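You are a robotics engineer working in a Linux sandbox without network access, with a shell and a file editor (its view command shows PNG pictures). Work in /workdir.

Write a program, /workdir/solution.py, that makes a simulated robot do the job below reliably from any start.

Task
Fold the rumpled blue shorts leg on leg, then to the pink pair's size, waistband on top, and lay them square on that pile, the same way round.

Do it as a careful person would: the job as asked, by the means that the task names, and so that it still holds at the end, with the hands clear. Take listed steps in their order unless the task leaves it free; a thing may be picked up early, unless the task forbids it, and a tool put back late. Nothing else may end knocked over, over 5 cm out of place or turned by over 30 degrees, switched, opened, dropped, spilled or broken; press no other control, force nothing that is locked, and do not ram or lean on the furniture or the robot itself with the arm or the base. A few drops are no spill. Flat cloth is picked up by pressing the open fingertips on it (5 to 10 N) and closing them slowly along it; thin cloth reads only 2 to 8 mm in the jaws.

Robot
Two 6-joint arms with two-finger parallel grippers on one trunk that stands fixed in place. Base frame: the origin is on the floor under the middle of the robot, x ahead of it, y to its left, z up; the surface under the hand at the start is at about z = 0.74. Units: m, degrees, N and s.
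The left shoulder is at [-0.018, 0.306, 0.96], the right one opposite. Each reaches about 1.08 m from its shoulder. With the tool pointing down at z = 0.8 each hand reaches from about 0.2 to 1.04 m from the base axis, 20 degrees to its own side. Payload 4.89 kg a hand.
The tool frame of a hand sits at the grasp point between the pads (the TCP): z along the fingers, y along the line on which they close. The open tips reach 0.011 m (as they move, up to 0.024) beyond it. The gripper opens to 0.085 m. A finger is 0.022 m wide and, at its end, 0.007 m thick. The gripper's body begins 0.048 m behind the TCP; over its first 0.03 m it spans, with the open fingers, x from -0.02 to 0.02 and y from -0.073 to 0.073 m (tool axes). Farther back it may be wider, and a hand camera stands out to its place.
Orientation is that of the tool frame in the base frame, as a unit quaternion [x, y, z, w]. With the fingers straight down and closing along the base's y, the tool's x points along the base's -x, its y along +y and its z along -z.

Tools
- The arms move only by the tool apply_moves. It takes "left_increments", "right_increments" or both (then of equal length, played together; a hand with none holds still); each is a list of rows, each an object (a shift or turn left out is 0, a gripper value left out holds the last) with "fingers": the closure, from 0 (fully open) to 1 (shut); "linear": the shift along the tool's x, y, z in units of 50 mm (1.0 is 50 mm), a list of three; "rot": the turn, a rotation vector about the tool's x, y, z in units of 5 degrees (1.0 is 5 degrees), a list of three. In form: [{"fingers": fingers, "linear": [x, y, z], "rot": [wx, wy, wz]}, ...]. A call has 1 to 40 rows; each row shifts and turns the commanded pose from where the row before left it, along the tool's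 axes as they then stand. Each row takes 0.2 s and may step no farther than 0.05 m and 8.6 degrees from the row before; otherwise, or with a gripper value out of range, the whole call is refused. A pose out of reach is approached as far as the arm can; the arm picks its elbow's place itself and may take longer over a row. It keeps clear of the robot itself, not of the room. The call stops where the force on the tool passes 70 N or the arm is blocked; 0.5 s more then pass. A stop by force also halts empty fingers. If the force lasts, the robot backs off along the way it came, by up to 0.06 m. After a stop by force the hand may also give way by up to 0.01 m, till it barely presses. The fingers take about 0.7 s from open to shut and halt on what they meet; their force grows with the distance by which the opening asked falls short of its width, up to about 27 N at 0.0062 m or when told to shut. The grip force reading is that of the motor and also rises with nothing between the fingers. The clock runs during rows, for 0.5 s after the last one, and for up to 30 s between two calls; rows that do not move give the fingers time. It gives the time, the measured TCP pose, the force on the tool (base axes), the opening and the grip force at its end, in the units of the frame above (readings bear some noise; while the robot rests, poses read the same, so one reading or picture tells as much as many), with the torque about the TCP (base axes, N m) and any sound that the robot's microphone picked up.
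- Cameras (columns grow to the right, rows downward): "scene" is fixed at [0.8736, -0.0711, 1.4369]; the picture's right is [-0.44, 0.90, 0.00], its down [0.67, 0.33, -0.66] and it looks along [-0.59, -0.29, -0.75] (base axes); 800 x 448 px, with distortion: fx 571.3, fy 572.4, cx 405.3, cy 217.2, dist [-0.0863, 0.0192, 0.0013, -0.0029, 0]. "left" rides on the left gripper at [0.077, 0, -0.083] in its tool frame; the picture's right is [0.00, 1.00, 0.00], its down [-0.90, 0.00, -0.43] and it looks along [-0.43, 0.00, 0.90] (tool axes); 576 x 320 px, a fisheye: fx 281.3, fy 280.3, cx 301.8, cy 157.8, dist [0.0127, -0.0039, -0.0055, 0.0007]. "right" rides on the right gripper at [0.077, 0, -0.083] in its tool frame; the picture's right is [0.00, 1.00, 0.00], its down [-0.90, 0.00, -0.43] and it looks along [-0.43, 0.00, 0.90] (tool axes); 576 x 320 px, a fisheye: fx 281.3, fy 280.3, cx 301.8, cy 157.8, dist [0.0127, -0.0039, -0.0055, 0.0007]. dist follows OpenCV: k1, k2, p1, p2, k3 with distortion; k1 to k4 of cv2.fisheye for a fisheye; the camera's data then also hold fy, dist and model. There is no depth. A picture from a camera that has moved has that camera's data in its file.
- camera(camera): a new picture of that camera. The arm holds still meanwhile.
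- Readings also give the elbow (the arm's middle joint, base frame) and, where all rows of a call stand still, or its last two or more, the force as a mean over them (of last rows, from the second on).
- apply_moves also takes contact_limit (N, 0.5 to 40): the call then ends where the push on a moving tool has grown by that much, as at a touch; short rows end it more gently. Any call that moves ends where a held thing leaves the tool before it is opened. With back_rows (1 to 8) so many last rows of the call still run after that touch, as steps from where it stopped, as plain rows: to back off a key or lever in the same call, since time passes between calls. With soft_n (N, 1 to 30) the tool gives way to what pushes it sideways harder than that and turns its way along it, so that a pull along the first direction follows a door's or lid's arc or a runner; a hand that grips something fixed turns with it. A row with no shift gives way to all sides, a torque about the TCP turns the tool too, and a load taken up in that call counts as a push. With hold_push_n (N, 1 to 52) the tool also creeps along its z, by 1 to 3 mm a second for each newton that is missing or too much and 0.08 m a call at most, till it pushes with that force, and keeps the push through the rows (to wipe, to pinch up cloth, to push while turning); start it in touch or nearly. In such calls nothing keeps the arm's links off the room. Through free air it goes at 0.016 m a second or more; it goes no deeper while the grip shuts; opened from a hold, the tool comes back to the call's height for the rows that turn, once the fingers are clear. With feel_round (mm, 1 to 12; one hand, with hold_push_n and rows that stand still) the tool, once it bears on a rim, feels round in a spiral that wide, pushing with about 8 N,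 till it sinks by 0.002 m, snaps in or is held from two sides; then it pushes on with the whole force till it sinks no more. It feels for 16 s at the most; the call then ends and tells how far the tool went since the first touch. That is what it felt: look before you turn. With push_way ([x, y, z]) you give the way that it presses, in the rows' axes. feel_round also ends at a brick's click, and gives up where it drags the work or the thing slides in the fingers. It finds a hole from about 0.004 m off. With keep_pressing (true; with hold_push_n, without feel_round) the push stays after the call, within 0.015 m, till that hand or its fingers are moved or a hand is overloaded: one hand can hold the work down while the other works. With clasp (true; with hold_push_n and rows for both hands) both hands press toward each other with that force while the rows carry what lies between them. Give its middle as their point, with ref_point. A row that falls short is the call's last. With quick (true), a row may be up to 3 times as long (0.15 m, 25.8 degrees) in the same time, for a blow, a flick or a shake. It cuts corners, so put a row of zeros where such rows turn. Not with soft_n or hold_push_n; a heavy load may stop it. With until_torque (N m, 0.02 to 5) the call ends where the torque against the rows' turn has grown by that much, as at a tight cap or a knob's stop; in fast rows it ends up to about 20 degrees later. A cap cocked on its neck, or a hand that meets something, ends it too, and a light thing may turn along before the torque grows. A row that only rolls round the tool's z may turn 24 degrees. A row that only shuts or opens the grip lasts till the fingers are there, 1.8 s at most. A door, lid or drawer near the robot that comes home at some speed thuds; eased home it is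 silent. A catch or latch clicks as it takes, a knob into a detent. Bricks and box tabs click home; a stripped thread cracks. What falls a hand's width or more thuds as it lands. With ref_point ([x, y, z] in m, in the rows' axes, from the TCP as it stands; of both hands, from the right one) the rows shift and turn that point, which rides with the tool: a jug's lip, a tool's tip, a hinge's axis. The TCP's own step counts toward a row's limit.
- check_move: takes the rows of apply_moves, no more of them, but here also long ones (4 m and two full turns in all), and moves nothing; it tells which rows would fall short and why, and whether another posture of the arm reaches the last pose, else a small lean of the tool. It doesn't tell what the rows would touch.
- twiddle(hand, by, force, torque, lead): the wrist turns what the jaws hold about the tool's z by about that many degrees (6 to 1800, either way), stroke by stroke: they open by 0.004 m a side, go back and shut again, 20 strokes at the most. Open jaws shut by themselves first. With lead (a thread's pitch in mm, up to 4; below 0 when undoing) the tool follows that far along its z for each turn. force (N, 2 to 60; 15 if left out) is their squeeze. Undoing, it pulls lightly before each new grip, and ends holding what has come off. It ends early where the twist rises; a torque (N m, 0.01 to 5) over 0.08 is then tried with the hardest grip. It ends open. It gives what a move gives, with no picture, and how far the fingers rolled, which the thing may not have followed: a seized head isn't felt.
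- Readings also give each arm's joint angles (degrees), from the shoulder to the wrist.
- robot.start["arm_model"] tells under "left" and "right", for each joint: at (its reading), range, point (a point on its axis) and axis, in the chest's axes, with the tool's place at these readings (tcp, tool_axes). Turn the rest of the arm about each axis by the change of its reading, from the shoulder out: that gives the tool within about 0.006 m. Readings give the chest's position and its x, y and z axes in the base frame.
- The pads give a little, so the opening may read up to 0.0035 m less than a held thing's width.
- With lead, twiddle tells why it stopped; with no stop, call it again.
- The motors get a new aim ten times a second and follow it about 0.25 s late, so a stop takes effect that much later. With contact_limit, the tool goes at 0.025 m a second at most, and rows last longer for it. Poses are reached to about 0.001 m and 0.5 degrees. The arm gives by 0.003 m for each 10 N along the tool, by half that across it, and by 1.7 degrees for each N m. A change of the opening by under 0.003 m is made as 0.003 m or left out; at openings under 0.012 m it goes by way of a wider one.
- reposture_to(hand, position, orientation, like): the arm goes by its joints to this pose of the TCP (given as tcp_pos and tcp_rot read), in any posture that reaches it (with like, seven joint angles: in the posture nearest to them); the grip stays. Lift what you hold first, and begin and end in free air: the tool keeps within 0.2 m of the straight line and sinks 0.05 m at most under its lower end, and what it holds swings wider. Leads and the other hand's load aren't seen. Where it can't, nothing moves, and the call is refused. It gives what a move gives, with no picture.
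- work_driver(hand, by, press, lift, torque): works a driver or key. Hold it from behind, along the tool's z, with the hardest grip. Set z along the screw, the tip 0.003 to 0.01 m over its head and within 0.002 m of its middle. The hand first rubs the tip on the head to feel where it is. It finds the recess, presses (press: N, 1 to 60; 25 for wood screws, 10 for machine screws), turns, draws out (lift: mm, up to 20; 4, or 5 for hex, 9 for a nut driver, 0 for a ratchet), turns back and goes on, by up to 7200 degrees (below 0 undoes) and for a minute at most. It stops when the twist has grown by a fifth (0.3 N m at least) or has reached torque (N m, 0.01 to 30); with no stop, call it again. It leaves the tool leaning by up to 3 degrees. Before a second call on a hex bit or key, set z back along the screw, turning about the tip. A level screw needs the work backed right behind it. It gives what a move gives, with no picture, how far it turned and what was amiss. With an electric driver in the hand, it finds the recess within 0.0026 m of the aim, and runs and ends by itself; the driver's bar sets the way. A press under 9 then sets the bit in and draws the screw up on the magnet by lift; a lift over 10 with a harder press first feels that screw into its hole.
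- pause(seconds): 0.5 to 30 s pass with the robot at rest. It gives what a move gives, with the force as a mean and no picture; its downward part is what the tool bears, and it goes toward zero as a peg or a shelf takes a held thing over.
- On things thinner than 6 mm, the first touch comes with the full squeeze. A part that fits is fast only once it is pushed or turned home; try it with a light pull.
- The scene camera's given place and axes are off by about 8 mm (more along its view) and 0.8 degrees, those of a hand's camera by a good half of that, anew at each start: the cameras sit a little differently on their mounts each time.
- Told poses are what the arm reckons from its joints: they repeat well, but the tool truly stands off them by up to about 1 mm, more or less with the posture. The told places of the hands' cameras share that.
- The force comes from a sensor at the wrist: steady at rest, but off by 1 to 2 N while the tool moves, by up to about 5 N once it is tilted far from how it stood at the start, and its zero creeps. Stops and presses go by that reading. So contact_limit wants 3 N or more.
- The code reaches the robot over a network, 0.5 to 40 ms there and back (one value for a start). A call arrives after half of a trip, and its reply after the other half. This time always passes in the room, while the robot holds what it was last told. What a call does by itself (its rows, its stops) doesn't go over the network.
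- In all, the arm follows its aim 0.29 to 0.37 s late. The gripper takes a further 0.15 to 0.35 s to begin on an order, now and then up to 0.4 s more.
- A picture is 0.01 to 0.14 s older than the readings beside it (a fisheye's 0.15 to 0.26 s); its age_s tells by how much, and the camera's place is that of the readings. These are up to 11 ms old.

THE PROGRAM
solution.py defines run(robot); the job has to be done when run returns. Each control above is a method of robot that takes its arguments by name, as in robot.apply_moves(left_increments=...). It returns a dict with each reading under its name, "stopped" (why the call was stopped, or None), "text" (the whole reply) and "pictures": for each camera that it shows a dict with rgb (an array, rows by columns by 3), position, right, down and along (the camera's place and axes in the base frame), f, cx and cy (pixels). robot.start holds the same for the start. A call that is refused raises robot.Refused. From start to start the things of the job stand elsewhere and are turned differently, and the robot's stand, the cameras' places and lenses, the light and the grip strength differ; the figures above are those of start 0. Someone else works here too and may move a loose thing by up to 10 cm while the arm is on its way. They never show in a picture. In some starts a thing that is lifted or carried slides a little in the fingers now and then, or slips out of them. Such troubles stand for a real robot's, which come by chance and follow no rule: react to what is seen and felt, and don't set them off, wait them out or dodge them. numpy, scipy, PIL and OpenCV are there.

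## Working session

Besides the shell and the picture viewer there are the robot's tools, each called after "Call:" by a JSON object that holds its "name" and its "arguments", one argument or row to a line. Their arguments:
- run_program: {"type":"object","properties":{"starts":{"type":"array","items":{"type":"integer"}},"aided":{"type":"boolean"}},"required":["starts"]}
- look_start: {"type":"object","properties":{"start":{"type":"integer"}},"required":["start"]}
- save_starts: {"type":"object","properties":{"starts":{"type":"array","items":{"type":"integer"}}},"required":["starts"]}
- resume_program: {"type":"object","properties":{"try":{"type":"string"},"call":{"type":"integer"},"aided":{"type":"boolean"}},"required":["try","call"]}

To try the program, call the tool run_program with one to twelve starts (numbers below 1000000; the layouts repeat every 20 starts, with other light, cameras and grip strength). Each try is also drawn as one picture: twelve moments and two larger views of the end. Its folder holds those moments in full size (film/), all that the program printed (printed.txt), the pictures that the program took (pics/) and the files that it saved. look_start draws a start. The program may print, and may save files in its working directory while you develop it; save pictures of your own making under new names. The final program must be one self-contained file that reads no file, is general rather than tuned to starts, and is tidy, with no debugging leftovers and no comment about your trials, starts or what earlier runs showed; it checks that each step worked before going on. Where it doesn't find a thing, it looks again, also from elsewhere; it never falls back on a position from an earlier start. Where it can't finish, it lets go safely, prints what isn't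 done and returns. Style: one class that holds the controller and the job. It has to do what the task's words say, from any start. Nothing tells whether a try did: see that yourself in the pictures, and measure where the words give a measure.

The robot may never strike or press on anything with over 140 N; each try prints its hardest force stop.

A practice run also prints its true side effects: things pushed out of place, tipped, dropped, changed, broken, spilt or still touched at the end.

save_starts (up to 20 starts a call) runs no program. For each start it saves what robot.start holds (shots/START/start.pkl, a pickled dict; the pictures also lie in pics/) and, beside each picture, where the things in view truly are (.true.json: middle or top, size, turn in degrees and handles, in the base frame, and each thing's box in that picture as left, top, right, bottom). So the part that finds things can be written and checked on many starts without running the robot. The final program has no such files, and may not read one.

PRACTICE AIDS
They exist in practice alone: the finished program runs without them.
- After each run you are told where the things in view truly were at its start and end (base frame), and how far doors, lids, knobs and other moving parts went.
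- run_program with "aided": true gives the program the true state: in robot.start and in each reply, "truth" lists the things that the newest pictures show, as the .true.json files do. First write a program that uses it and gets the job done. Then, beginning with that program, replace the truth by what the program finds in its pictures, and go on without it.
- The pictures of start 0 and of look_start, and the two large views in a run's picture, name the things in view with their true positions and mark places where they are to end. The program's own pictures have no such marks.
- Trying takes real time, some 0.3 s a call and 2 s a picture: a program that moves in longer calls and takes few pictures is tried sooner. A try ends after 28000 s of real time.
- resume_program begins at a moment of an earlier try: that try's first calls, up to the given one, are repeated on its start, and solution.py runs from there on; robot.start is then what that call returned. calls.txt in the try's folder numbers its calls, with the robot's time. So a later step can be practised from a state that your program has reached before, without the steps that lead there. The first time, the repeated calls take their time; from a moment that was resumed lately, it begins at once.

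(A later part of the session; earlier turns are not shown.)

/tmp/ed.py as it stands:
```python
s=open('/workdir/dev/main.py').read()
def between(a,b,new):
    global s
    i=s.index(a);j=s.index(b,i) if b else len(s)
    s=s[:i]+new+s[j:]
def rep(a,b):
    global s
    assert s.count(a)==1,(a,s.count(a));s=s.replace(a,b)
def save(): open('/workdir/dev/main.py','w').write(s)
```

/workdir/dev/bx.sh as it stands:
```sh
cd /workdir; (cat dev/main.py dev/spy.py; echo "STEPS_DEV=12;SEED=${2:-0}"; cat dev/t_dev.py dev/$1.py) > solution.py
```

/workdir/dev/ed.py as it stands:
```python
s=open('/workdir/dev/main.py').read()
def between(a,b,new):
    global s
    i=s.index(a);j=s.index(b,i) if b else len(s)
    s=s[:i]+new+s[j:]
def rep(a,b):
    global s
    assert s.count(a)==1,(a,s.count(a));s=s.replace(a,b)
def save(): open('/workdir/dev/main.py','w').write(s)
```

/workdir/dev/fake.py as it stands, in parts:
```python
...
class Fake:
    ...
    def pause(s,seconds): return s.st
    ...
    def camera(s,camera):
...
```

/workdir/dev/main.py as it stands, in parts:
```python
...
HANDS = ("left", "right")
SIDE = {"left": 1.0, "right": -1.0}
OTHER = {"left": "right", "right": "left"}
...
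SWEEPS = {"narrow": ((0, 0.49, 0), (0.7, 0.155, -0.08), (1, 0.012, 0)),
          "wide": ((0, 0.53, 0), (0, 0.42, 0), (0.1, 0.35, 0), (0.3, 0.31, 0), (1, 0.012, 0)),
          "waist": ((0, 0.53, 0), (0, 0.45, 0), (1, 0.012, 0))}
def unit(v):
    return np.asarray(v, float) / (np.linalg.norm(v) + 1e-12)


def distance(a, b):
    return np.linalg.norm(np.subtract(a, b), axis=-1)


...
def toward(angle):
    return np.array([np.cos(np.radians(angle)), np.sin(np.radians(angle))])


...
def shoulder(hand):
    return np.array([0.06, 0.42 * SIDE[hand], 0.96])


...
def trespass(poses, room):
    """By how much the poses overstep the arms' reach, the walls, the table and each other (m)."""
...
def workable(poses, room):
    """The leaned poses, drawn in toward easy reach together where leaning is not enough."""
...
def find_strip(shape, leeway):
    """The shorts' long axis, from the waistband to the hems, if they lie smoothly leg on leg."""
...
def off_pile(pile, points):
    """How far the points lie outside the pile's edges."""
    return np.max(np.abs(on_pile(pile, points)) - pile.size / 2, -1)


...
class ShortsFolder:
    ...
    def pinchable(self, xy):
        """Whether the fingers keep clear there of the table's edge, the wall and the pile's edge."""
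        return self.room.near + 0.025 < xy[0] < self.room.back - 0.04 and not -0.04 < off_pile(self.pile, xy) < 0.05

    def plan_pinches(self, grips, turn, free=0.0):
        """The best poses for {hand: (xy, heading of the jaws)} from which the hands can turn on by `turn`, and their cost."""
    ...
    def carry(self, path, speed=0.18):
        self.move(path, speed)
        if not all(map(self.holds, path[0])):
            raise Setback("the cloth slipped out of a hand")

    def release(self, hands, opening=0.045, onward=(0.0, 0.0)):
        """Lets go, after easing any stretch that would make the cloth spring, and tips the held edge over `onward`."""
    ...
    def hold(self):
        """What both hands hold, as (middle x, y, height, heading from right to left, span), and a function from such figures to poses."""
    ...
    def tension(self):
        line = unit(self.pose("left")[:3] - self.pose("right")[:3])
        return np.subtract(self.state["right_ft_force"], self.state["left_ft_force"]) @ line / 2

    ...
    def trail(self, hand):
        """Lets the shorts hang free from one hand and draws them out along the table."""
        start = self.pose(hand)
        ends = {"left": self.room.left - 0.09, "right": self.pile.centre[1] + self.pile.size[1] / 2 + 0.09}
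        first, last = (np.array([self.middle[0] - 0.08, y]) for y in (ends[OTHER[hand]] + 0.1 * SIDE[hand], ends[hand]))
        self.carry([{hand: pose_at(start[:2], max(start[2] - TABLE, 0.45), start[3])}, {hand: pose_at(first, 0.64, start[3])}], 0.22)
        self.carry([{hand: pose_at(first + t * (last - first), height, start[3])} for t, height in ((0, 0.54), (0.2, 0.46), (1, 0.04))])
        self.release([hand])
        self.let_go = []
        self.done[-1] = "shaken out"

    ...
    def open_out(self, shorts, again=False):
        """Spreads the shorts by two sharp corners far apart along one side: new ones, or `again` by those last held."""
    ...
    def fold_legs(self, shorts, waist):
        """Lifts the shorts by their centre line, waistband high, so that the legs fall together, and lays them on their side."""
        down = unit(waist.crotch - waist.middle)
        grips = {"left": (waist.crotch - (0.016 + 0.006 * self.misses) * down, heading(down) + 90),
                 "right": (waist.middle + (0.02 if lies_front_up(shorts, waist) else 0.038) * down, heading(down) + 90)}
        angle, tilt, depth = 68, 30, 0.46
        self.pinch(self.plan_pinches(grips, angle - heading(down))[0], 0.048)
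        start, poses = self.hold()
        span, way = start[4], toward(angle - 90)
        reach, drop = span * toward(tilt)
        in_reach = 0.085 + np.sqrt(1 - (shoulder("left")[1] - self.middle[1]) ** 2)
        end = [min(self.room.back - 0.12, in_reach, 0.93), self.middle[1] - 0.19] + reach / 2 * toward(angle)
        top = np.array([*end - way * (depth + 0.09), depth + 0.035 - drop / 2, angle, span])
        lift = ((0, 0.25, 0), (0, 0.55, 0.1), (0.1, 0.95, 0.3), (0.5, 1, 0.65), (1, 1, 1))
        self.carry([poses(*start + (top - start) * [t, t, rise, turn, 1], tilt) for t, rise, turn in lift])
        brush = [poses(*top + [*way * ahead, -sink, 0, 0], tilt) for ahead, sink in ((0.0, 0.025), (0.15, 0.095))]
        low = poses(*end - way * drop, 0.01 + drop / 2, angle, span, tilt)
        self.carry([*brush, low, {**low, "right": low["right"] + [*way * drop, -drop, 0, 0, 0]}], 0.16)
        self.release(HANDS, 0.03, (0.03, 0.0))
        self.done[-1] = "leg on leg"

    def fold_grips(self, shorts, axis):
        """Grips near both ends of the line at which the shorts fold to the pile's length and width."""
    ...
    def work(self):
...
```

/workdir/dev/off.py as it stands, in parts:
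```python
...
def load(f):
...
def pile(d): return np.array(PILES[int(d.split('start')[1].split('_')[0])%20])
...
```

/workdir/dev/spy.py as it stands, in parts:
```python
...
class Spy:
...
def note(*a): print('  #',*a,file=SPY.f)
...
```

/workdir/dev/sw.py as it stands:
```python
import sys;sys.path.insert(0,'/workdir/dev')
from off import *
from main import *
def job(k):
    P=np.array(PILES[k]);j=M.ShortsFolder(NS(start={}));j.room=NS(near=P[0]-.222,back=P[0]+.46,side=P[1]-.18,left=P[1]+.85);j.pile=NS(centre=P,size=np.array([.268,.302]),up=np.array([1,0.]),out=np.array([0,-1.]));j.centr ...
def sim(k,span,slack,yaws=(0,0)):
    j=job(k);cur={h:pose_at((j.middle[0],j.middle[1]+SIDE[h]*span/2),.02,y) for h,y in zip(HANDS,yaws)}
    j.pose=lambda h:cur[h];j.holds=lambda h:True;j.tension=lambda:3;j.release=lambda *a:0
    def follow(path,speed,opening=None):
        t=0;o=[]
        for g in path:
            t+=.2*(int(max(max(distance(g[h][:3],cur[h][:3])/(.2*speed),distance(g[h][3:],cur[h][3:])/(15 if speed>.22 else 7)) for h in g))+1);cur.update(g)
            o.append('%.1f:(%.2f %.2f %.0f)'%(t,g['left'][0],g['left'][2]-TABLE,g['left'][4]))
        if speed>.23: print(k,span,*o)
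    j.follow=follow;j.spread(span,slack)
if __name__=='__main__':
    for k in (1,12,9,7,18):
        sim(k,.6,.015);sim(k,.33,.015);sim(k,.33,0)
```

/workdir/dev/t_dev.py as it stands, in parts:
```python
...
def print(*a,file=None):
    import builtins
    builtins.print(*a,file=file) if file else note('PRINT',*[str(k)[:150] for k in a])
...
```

View /workdir/dev/m1.png

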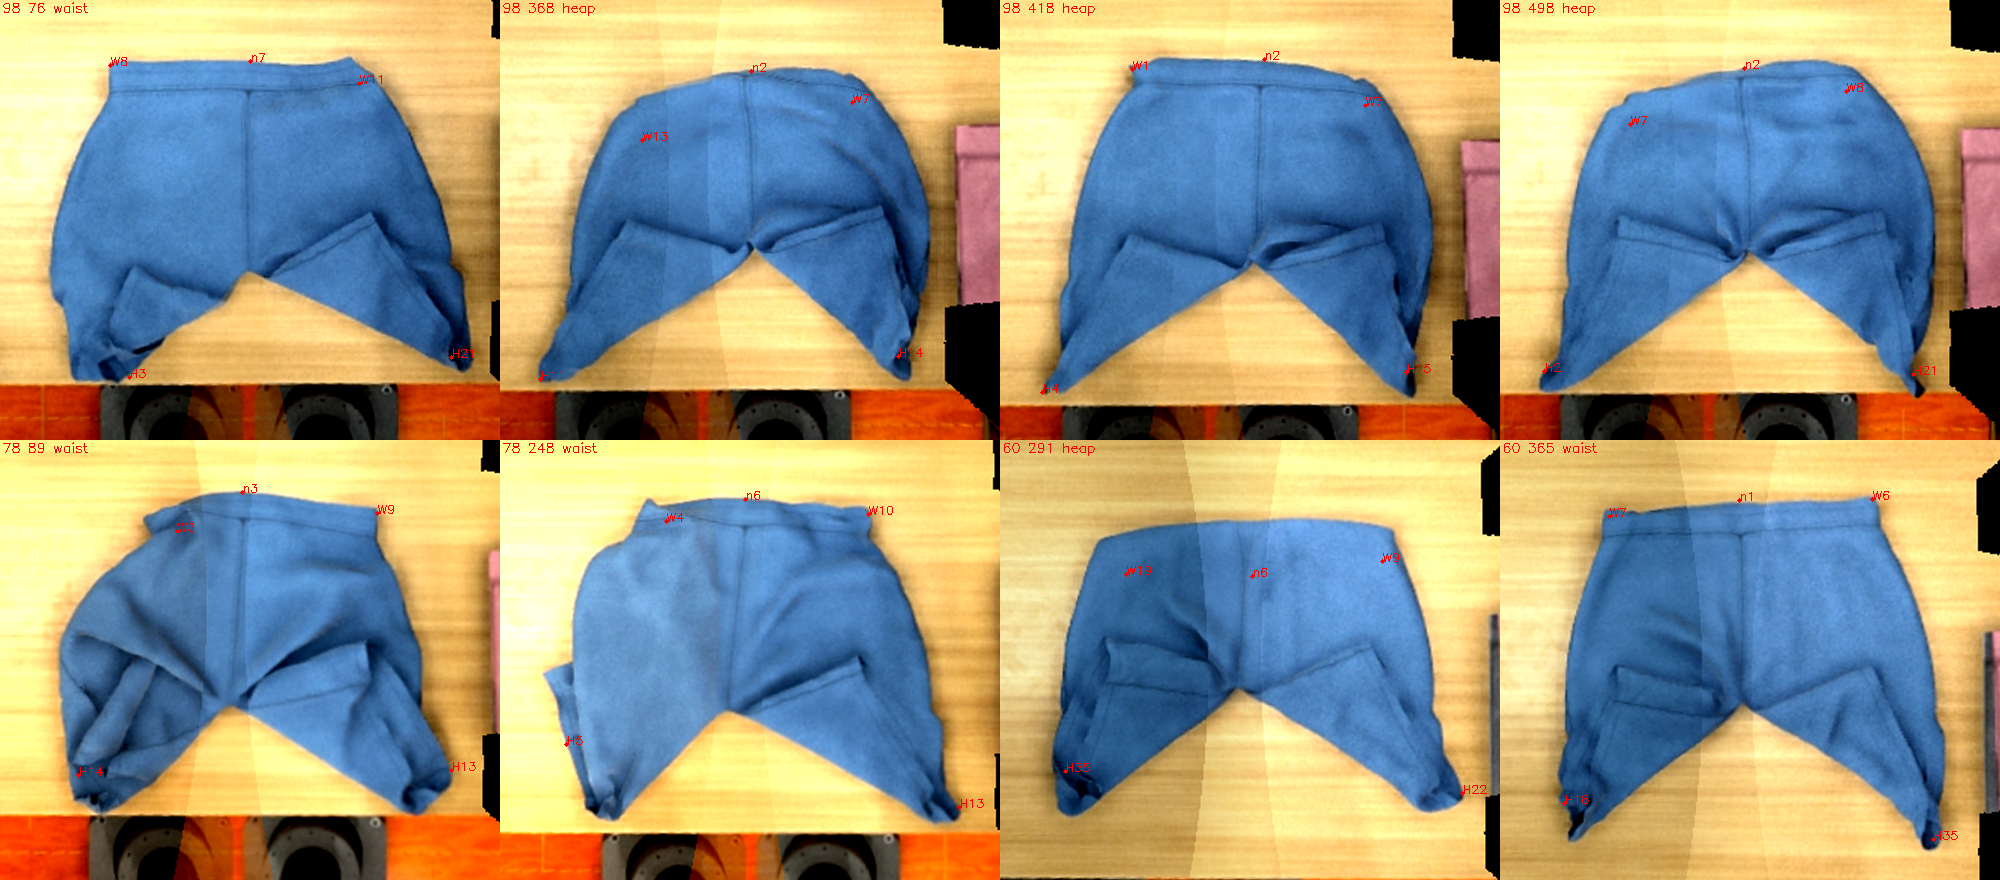

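```bash
cd /workdir && cat > /tmp/f.py <<'EOF'
import sys,pickle;sys.path.insert(0,'/workdir/dev')
from sw import *
for run in ('031','034','035','036','037'):
  R=pickle.load(open(f'/tmp/db{run}.pkl','rb'));last=None
  for d,n,tag,s,T in R:
    k=int(d.split('start')[1])%20
    if tag=='strip' and k in (0,5,11) and last!='strip':
        j=job(k);ax=find_strip(s,3);g=j.fold_grips(s,ax);o=[]
        line=unit(g['left'][0]-g['right'][0])
        for inset in (0,.01,.02,.03):
            gg=dict(g,left=(g['left'][0]-inset*line,g['left'][1]))
            p,c=j.plan_pinches(gg,90);o.append('%.3f(%d,%d)'%(trespass(p,j.room).max(),p['left'][4],p['right'][4]))
        P=j.pile.centre;edge=P[1]+.24+.151
        print(d,n,g['left'][0].round(3),round(g['left'][1]),*o,'clear %.3f'%(s.outline[s.outline[:,1]<edge][:,0].min()-P[0]-.134),'left room %.3f'%(j.room.left-s.outline[:,1].max()))
    last=tag
EOF
python3 /tmp/f.py; grep -v '^    T' runs/037_start65/log.txt | sed -n '/^\[140/,/^\[162/p' | cut -c1-400
```

```text
031_start20 153 [ 0.813 -0.205] 96 0.002(23,31) 0.000(23,31) 0.003(23,31) 0.003(15,23) clear -0.008 left room 0.098
034_start0 68 [ 0.814 -0.207] 95 0.003(23,31) 0.000(23,31) 0.005(23,31) 0.003(15,23) clear -0.006 left room 0.088
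034_start11 121 [ 0.865 -0.106] 96 0.000(15,23) 0.000(15,23) 0.000(15,31) 0.000(15,31) clear -0.006 left room 0.092
034_start5 66 [ 0.876 -0.158] 94 0.016(23,31) 0.008(23,31) 0.013(23,31) 0.021(23,31) clear 0.006 left room 0.104
035_start105 68 [ 0.879 -0.166] 96 0.030(31,31) 0.018(23,31) 0.011(23,31) 0.018(23,31) clear -0.006 left room 0.102
035_start105 211 [ 0.867 -0.158] 98 0.025(31,31) 0.007(23,31) 0.006(23,31) 0.013(23,31) clear -0.016 left room 0.106
035_start105 331 [ 0.872 -0.171] 93 0.031(31,31) 0.012(23,31) 0.011(23,31) 0.019(23,31) clear -0.014 left room 0.102
036_start45 66 [ 0.887 -0.208] 92 0.036(31,31) 0.034(31,31) 0.040(31,31) 0.046(31,31) clear -0.022 left room 0.134
037_start60 123 [ 0.782 -0.229] 98 0.000(23,31) 0.000(23,31) 0.000(23,31) 0.000(15,23) clear -0.060 left room 0.116
037_start60 395 [ 0.785 -0.229] 91 0.000(23,31) 0.000(23,31) 0.000(15,23) 0.000(15,23) clear -0.054 left room 0.118
037_start65 84 [ 0.821 -0.173] 92 0.004(23,31) 0.000(15,31) 0.000(15,31) 0.000(15,31) clear -0.060 left room 0.104
037_start65 259 [ 0.817 -0.154] 96 0.000(15,23) 0.000(15,23) 0.001(7,15) 0.000(7,23) clear -0.052 left room 0.100
037_start71 107 [ 0.86  -0.119] 96 0.002(23,31) 0.000(15,23) 0.000(15,31) 0.000(15,31) clear -0.020 left room 0.110
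037_start71 240 [ 0.866 -0.137] 92 0.008(23,31) 0.007(15,23) 0.000(15,31) 0.000(15,31) clear -0.012 left room 0.116
[140 t=299 r=1601] left=8 right=8 quick=True | l [0.462, -0.472, 0.865] F[-0.7, 0.0, 0.8] w40.0 g0 | r [0.841, -0.396, 0.866] F[-0.2, -0.2, -0.2] w40.0 g0
[141 t=301 r=1606] left=5 right=5 | l [0.462, -0.472, 0.768] F[-0.9, -0.1, 1.4] w40.0 g1 | r [0.84, -0.395, 0.766] F[-0.1, 0.2, 0.9] w40.0 g0
[142 t=303 r=1613] left=4 right=4 hold_push_n=7 | l [0.462, -0.474, 0.767] F[-0.4, 1.1, 5.1] w40.0 g0 | r [0.841, -0.395, 0.765] F[-0.9, 0.2, 6.1] w40.0 g0
[143 t=308 r=1645] left=15 right=15 | l [0.462, -0.474, 0.786] F[-0.4, 0.5, -0.2] w5.5 g26 | r [0.84, -0.396, 0.783] F[-0.4, -0.1, -0.5] w2.3 g37
[144 t=311 r=1658] left=23 right=23 | l [0.431, -0.36, 0.989] F[0.4, -0.6, -1.0] w5.2 g25 | r [0.802, -0.426, 1.014] F[-0.8, 0.7, -1.1] w2.3 g37 !!left hand out of reach, approached as far as the arm can: row 9 (row 9: the arm would meet the other arm; short by 0.034 m and 4.0 degrees)
  # PRINT Setback: a hand fell short of its goal
[145 t=312 r=1667] right=1 | r [0.802, -0.426, 1.014] F[0.2, 0.5, -1.0] w84.7 g0
[146 t=314 r=1676] right=6 quick=True | r [0.45, -0.624, 1.162] F[0.1, 0.6, 0.0] w84.7 g0
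[147 t=318 r=1693] left=13 | l [0.601, -0.35, 1.391] F[-0.3, 1.1, -1.7] w5.2 g25
[148 t=324 r=1719] left=25 | l [0.612, 0.06, 0.802] F[0.4, -0.8, 0.7] w4.9 g24
[149 t=325 r=1725] left=1 | l [0.612, 0.06, 0.802] F[0.1, 0.1, 0.3] w44.7 g0
[150 t=326 r=1728] left=3 | l [0.612, 0.06, 0.902] F[-0.4, 0.1, -0.4] w44.7 g0
[151 t=328 r=1729] left=8 right=8 quick=True | l [0.643, 0.029, 1.18] F[0.0, -0.1, -0.4] w84.7 g0 | r [0.641, -0.435, 1.18] F[0.2, 0.6, -0.6] w84.7 g0
[152 t=329 r=1730] seconds=0.5
[153] camera camera=left
[154] camera camera=right
  # STATE shaken out -> heap t 329 area 0.086 creases 44 [65, 132, 113] None None
[155 t=332 r=1734] left=5 right=5 quick=True | l [0.648, 0.126, 0.866] F[0.1, -0.6, 0.4] w39.7 g0 | r [0.506, -0.317, 0.865] F[0.1, -0.1, -0.1] w40.3 g0
[156 t=335 r=1743] left=5 right=5 | l [0.65, 0.126, 0.795] F[-7.4, 0.2, 67.1] w44.1 g15 | r [0.505, -0.316, 0.765] F[0.0, -0.1, 0.2] w40.3 g0
  # PRINT Setback: a hand fell short of its goal
[157 t=340 r=1769] left=1 right=1 | l [0.65, 0.126, 0.778] F[0.7, -1.5, 30.1] w54.5 g6 | r [0.507, -0.316, 0.765] F[-0.2, 0.7, 0.6] w51.6 g0
[158 t=342 r=1775] left=3 right=3 | l [0.647, 0.13, 0.865] F[0.3, -0.2, -0.2] w50.5 g0 | r [0.507, -0.316, 0.864] F[0.1, 0.2, -0.7] w51.6 g0 !!stopped in row 3 (left hand): the held thing left the tool; the commanded pose is now the measured one
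  # PRINT While letting go: stopped in row 3 (left hand): the held thing left the tool; the commanded pose is now the measured one
[159 t=344 r=1779] left=1 right=1 | l [0.647, 0.129, 0.865] F[0.3, 0.0, -0.2] w50.5 g0 | r [0.506, -0.316, 0.865] F[0.5, 0.0, -0.3] w51.6 g0
[160 t=345 r=1780] left=3 right=3 | l [0.647, 0.13, 0.964] F[0.0, 0.2, -0.7] w50.5 g0 | r [0.506, -0.316, 0.964] F[-0.5, 0.4, -0.3] w51.6 g0
[161 t=346 r=1781] left=4 right=4 quick=True | l [0.642, 0.029, 1.18] F[-0.3, 0.1, -0.2] w85.3 g0 | r [0.642, -0.437, 1.18] F[-0.1, 0.3, -1.2] w85.3 g0
[162 t=347 r=1782] seconds=0.5
```

```bash
cd /workdir && cat > /tmp/e.py <<'EOF'
exec(open('/workdir/dev/ed.py').read())
between('        in_reach = 0.085','        top = np.array([*end - way','''        end = np.array([min(self.room.back - 0.125, 0.93), self.middle[1] - 0.19])
        end[1] += np.clip(distance(end, shoulder("left")[:2]) - 1.11, 0.0, 0.035)
        end += reach / 2 * toward(angle)
''')
rep('''of the table's edge, the wall and the pile's edge."""
        return self.room.near + 0.025 < xy[0] < self.room.back - 0.04 and not -0.04 < off_pile(self.pile, xy) < 0.05''',
'''of the table's edge, the wall, the other things and the pile's edge."""
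        return (self.room.near + 0.025 < xy[0] < self.room.back - 0.04 and xy[1] < self.room.left - 0.045
                and not -0.04 < off_pile(self.pile, xy) < 0.05)''')
rep('''{"left": self.room.left - 0.09, "right": self.pile.centre[1] + self.pile.size[1] / 2 + 0.09}''','''{"left": self.room.left - 0.13, "right": self.pile.centre[1] + self.pile.size[1] / 2 + 0.09}''')
rep('ends[OTHER[hand]] + 0.1 * SIDE[hand]','ends[OTHER[hand]] + 0.07 * SIDE[hand]')
save()
EOF
python3 /tmp/e.py; cat > dev/x4.py <<'EOF'
MOST_STEPS=12
BR=((0,.53,0),(0,.46,0),(.38,.31,0),(1,.012,0))
class Exp(Dev):
    def spread(self, widest, slack):
        if self.pile.centre[0]<.68: return super().spread(widest,slack)
        start, poses = self.hold()
        def level(x, height, span):
            y = np.clip(0.0, self.middle[1] - 0.045, self.middle[1] + 0.03) if slack else self.middle[1] - 0.015
            return np.array([x, min(y, self.room.left - 0.165 - span / 2), height, 90, span])
        x, span = max(self.room.near + 0.17, 0.46), start[4] - 0.005
        self.carry([poses(*start + (level(x, 0.53, span) - start) * [t, t, rise, t, 1])
                    for t, rise in ((0.05, 0.2), (0.25, 0.45), (0.5, 0.7), (0.75, 0.9), (1, 1))], 0.22)
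        while span < widest and self.tension() < 2.2:
            span += 0.025 if slack and self.tension() < 1.0 else 0.007
            self.carry([poses(*level(x, 0.53, span))])
        taut = span - 0.0008 * self.tension()
        span = min(taut - slack, 0.6)
        narrowing = max(span - 2 * (self.room.left - self.middle[1] - 0.125), 0)
        kind = "waist" if not slack else "wide" if taut > 0.45 else "narrow"
        end = self.room.near+(.04 if VAR=='B' or kind=='waist' else -.025)
        far = min(workable(poses(*level(end + 0.56, 0.5, span)), self.room)["left"][0], 1.03)
        path=[poses(*level(far + (end - far) * t, height, span - narrowing * t * t) + [0, aside, 0, 0, 0])
                    for t, height, aside in (BR if VAR=='C' and kind=='wide' else SWEEPS[kind])]
        if VAR!='A' and kind=='wide':
            self.carry(path[:1],.48);self.state=self.robot.pause(seconds=.5);path=path[1:]
            cv2.imwrite(f's{SPY.n:03d}.png',self.robot.camera(camera='scene')['pictures']['scene']['rgb'][...,::-1])
        self.carry(path, 0.48)
        self.release(HANDS);note('taut %.3f'%taut)
        return taut
    def fold_legs(j,s,w):
        if j.pile.centre[0]>.68 and j.steps<7: j.open_out(s)
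        else: super().fold_legs(s,w)
def run(robot):
    global JOB,VAR
    VAR='ABC'[int(robot.start['pictures']['scene']['f']*1000+robot.start['pictures']['left']['cx']*10)%3]
    robot=Spy(robot);JOB=Exp(robot);print('var',VAR)
    try: JOB.work()
    except Exception: note(_tb.format_exc())
    note('DONE',JOB.done,'t',robot.t)
EOF
sh dev/bx.sh x4; python3 dev/fake.py 18 | tail -12 | cut -c1-200; ls shots
```

```text
   # taut 0.663
   # STATE opened by the hems -> heap t 90 area 0.109 creases 0 [95, 116, 101, 116] None None
   # taut 0.677
   # STATE opened by the hems -> heap t 123 area 0.076 creases 0 [99, 92, 121, 99, 101] None None
   # STATE shaken out -> heap t 156 area 0.076 creases 0 [99, 92, 121, 99, 101] None None
   # STATE shaken out -> heap t 189 area 0.076 creases 0 [99, 92, 121, 99, 101] None None
   # STATE shaken out -> heap t 222 area 0.076 creases 0 [99, 92, 121, 99, 101] None None
   # STATE shaken out -> heap t 255 area 0.076 creases 0 [99, 92, 121, 99, 101] None None
   # STATE shaken out -> heap t 288 area 0.076 creases 0 [99, 92, 121, 99, 101] None None
   # STATE shaken out -> heap t 322 area 0.076 creases 0 [99, 92, 121, 99, 101] None None
   # PRINT Not done: the blue shorts do not lie neatly folded on the pile; they were last shaken out
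   # DONE ['sought', 'found', 'opened by the hems', 'laid flat', 'opened by the hems', 'opened by the hems', 'shaken out', 'shaken out', 'shaken out', 'shaken out', 'shaken out', 'shaken out', 'shaken
0
1
10
11
12
13
14
15
16
17
18
19
2
3
4
5
6
7
8
9
```

Call:
{"name": "save_starts", "arguments": {
  "starts": [138,158,178,198,218,238,258,278,298,318,338,358,378,398]
}}

```text
shots/138: start.pkl, pics/000_scene.true.json, pics/000_right.true.json, pics/000_left.true.json
shots/158: start.pkl, pics/000_scene.true.json, pics/000_right.true.json, pics/000_left.true.json
shots/178: start.pkl, pics/000_scene.true.json, pics/000_right.true.json, pics/000_left.true.json
shots/198: start.pkl, pics/000_scene.true.json, pics/000_right.true.json, pics/000_left.true.json
shots/218: start.pkl, pics/000_scene.true.json, pics/000_right.true.json, pics/000_left.true.json
shots/238: start.pkl, pics/000_scene.true.json, pics/000_right.true.json, pics/000_left.true.json
shots/258: start.pkl, pics/000_scene.true.json, pics/000_right.true.json, pics/000_left.true.json
shots/278: start.pkl, pics/000_scene.true.json, pics/000_right.true.json, pics/000_left.true.json
shots/298: start.pkl, pics/000_scene.true.json, pics/000_right.true.json, pics/000_left.true.json
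shots/318: start.pkl, pics/000_scene.true.json, pics/000_right.true.json, pics/000_left.true.json
shots/338: start.pkl, pics/000_scene.true.json, pics/000_right.true.json, pics/000_left.true.json
shots/358: start.pkl, pics/000_scene.true.json, pics/000_right.true.json, pics/000_left.true.json
shots/378: start.pkl, pics/000_scene.true.json, pics/000_right.true.json, pics/000_left.true.json
shots/398: start.pkl, pics/000_scene.true.json, pics/000_right.true.json, pics/000_left.true.json
```

```bash
cd /workdir && python3 - <<'EOF'
import pickle
for i in range(138,399,20):
    s=pickle.load(open(f'shots/{i}/start.pkl','rb'));print(i,'ABC'[int(s['pictures']['scene']['f']*1000+s['pictures']['left']['cx']*10)%3],end='  ')
EOF
```

```text
138 B  158 B  178 B  198 B  218 B  238 B  258 B  278 B  298 B  318 B  338 B  358 B  378 B  398 B  
```

```bash
cd /workdir && sed -i "s|VAR='ABC'.*|VAR='ABC'[int(round(robot.start['left_tcp_pos'][0]*1e4))%3]|" dev/x4.py && sh dev/bx.sh x4 && python3 - <<'EOF'
import pickle
for i in range(138,399,20):
    s=pickle.load(open(f'shots/{i}/start.pkl','rb'));print(i,'ABC'[int(round(s['left_tcp_pos'][0]*1e4))%3],s['left_tcp_pos'],s['right_tcp_pos'],s['pictures']['scene']['position'],s['pictures']['left']['f'])
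EOF
```

```text
138 A [0.5397, 0.1519, 1.0557] [0.6574, -0.2911, 1.0708] [0.8699 0.4267 1.3976] 281.3
158 B [0.5371, 0.1617, 1.0529] [0.6566, -0.3412, 1.0298] [1.0364 0.5992 1.6829] 281.3
178 C [0.5747, 0.1698, 1.0994] [0.6158, -0.3327, 1.0089] [0.8272 0.361  1.5117] 281.3
198 B [0.6145, 0.1892, 1.0369] [0.61, -0.2845, 1.0988] [ 1.0532 -0.4307  1.406 ] 281.3
218 C [0.5384, 0.1573, 1.0983] [0.563, -0.2562, 1.0859] [0.9162 0.5079 1.3117] 281.3
238 B [0.6646, 0.2105, 1.0191] [0.6242, -0.2911, 1.0551] [ 1.0664 -0.0389  1.5194] 281.3
258 C [0.5915, 0.2814, 1.0135] [0.666, -0.2405, 1.0292] [1.0677 0.3413 1.4206] 281.3
278 C [0.635, 0.2523, 1.0182] [0.653, -0.3623, 1.0868] [1.0446 0.4789 1.3466] 281.3
298 C [0.5981, 0.2764, 1.025] [0.6027, -0.299, 1.0212] [0.9369 0.4316 1.4603] 281.3
318 C [0.5342, 0.1699, 1.0492] [0.5449, -0.2901, 1.0024] [1.0391 0.1572 1.4996] 281.3
338 A [0.5286, 0.1853, 1.0788] [0.5317, -0.2876, 1.0496] [1.0522 0.3655 1.3945] 281.3
358 C [0.5321, 0.176, 1.0344] [0.5538, -0.3054, 1.0919] [0.7951 0.5491 1.3233] 281.3
378 B [0.5137, 0.2249, 1.1009] [0.6431, -0.3131, 1.0073] [0.7122 0.5336 1.4563] 281.3
398 A [0.5271, 0.1905, 1.0281] [0.6434, -0.3254, 1.0631] [0.9812 0.3252 1.4658] 281.3
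```

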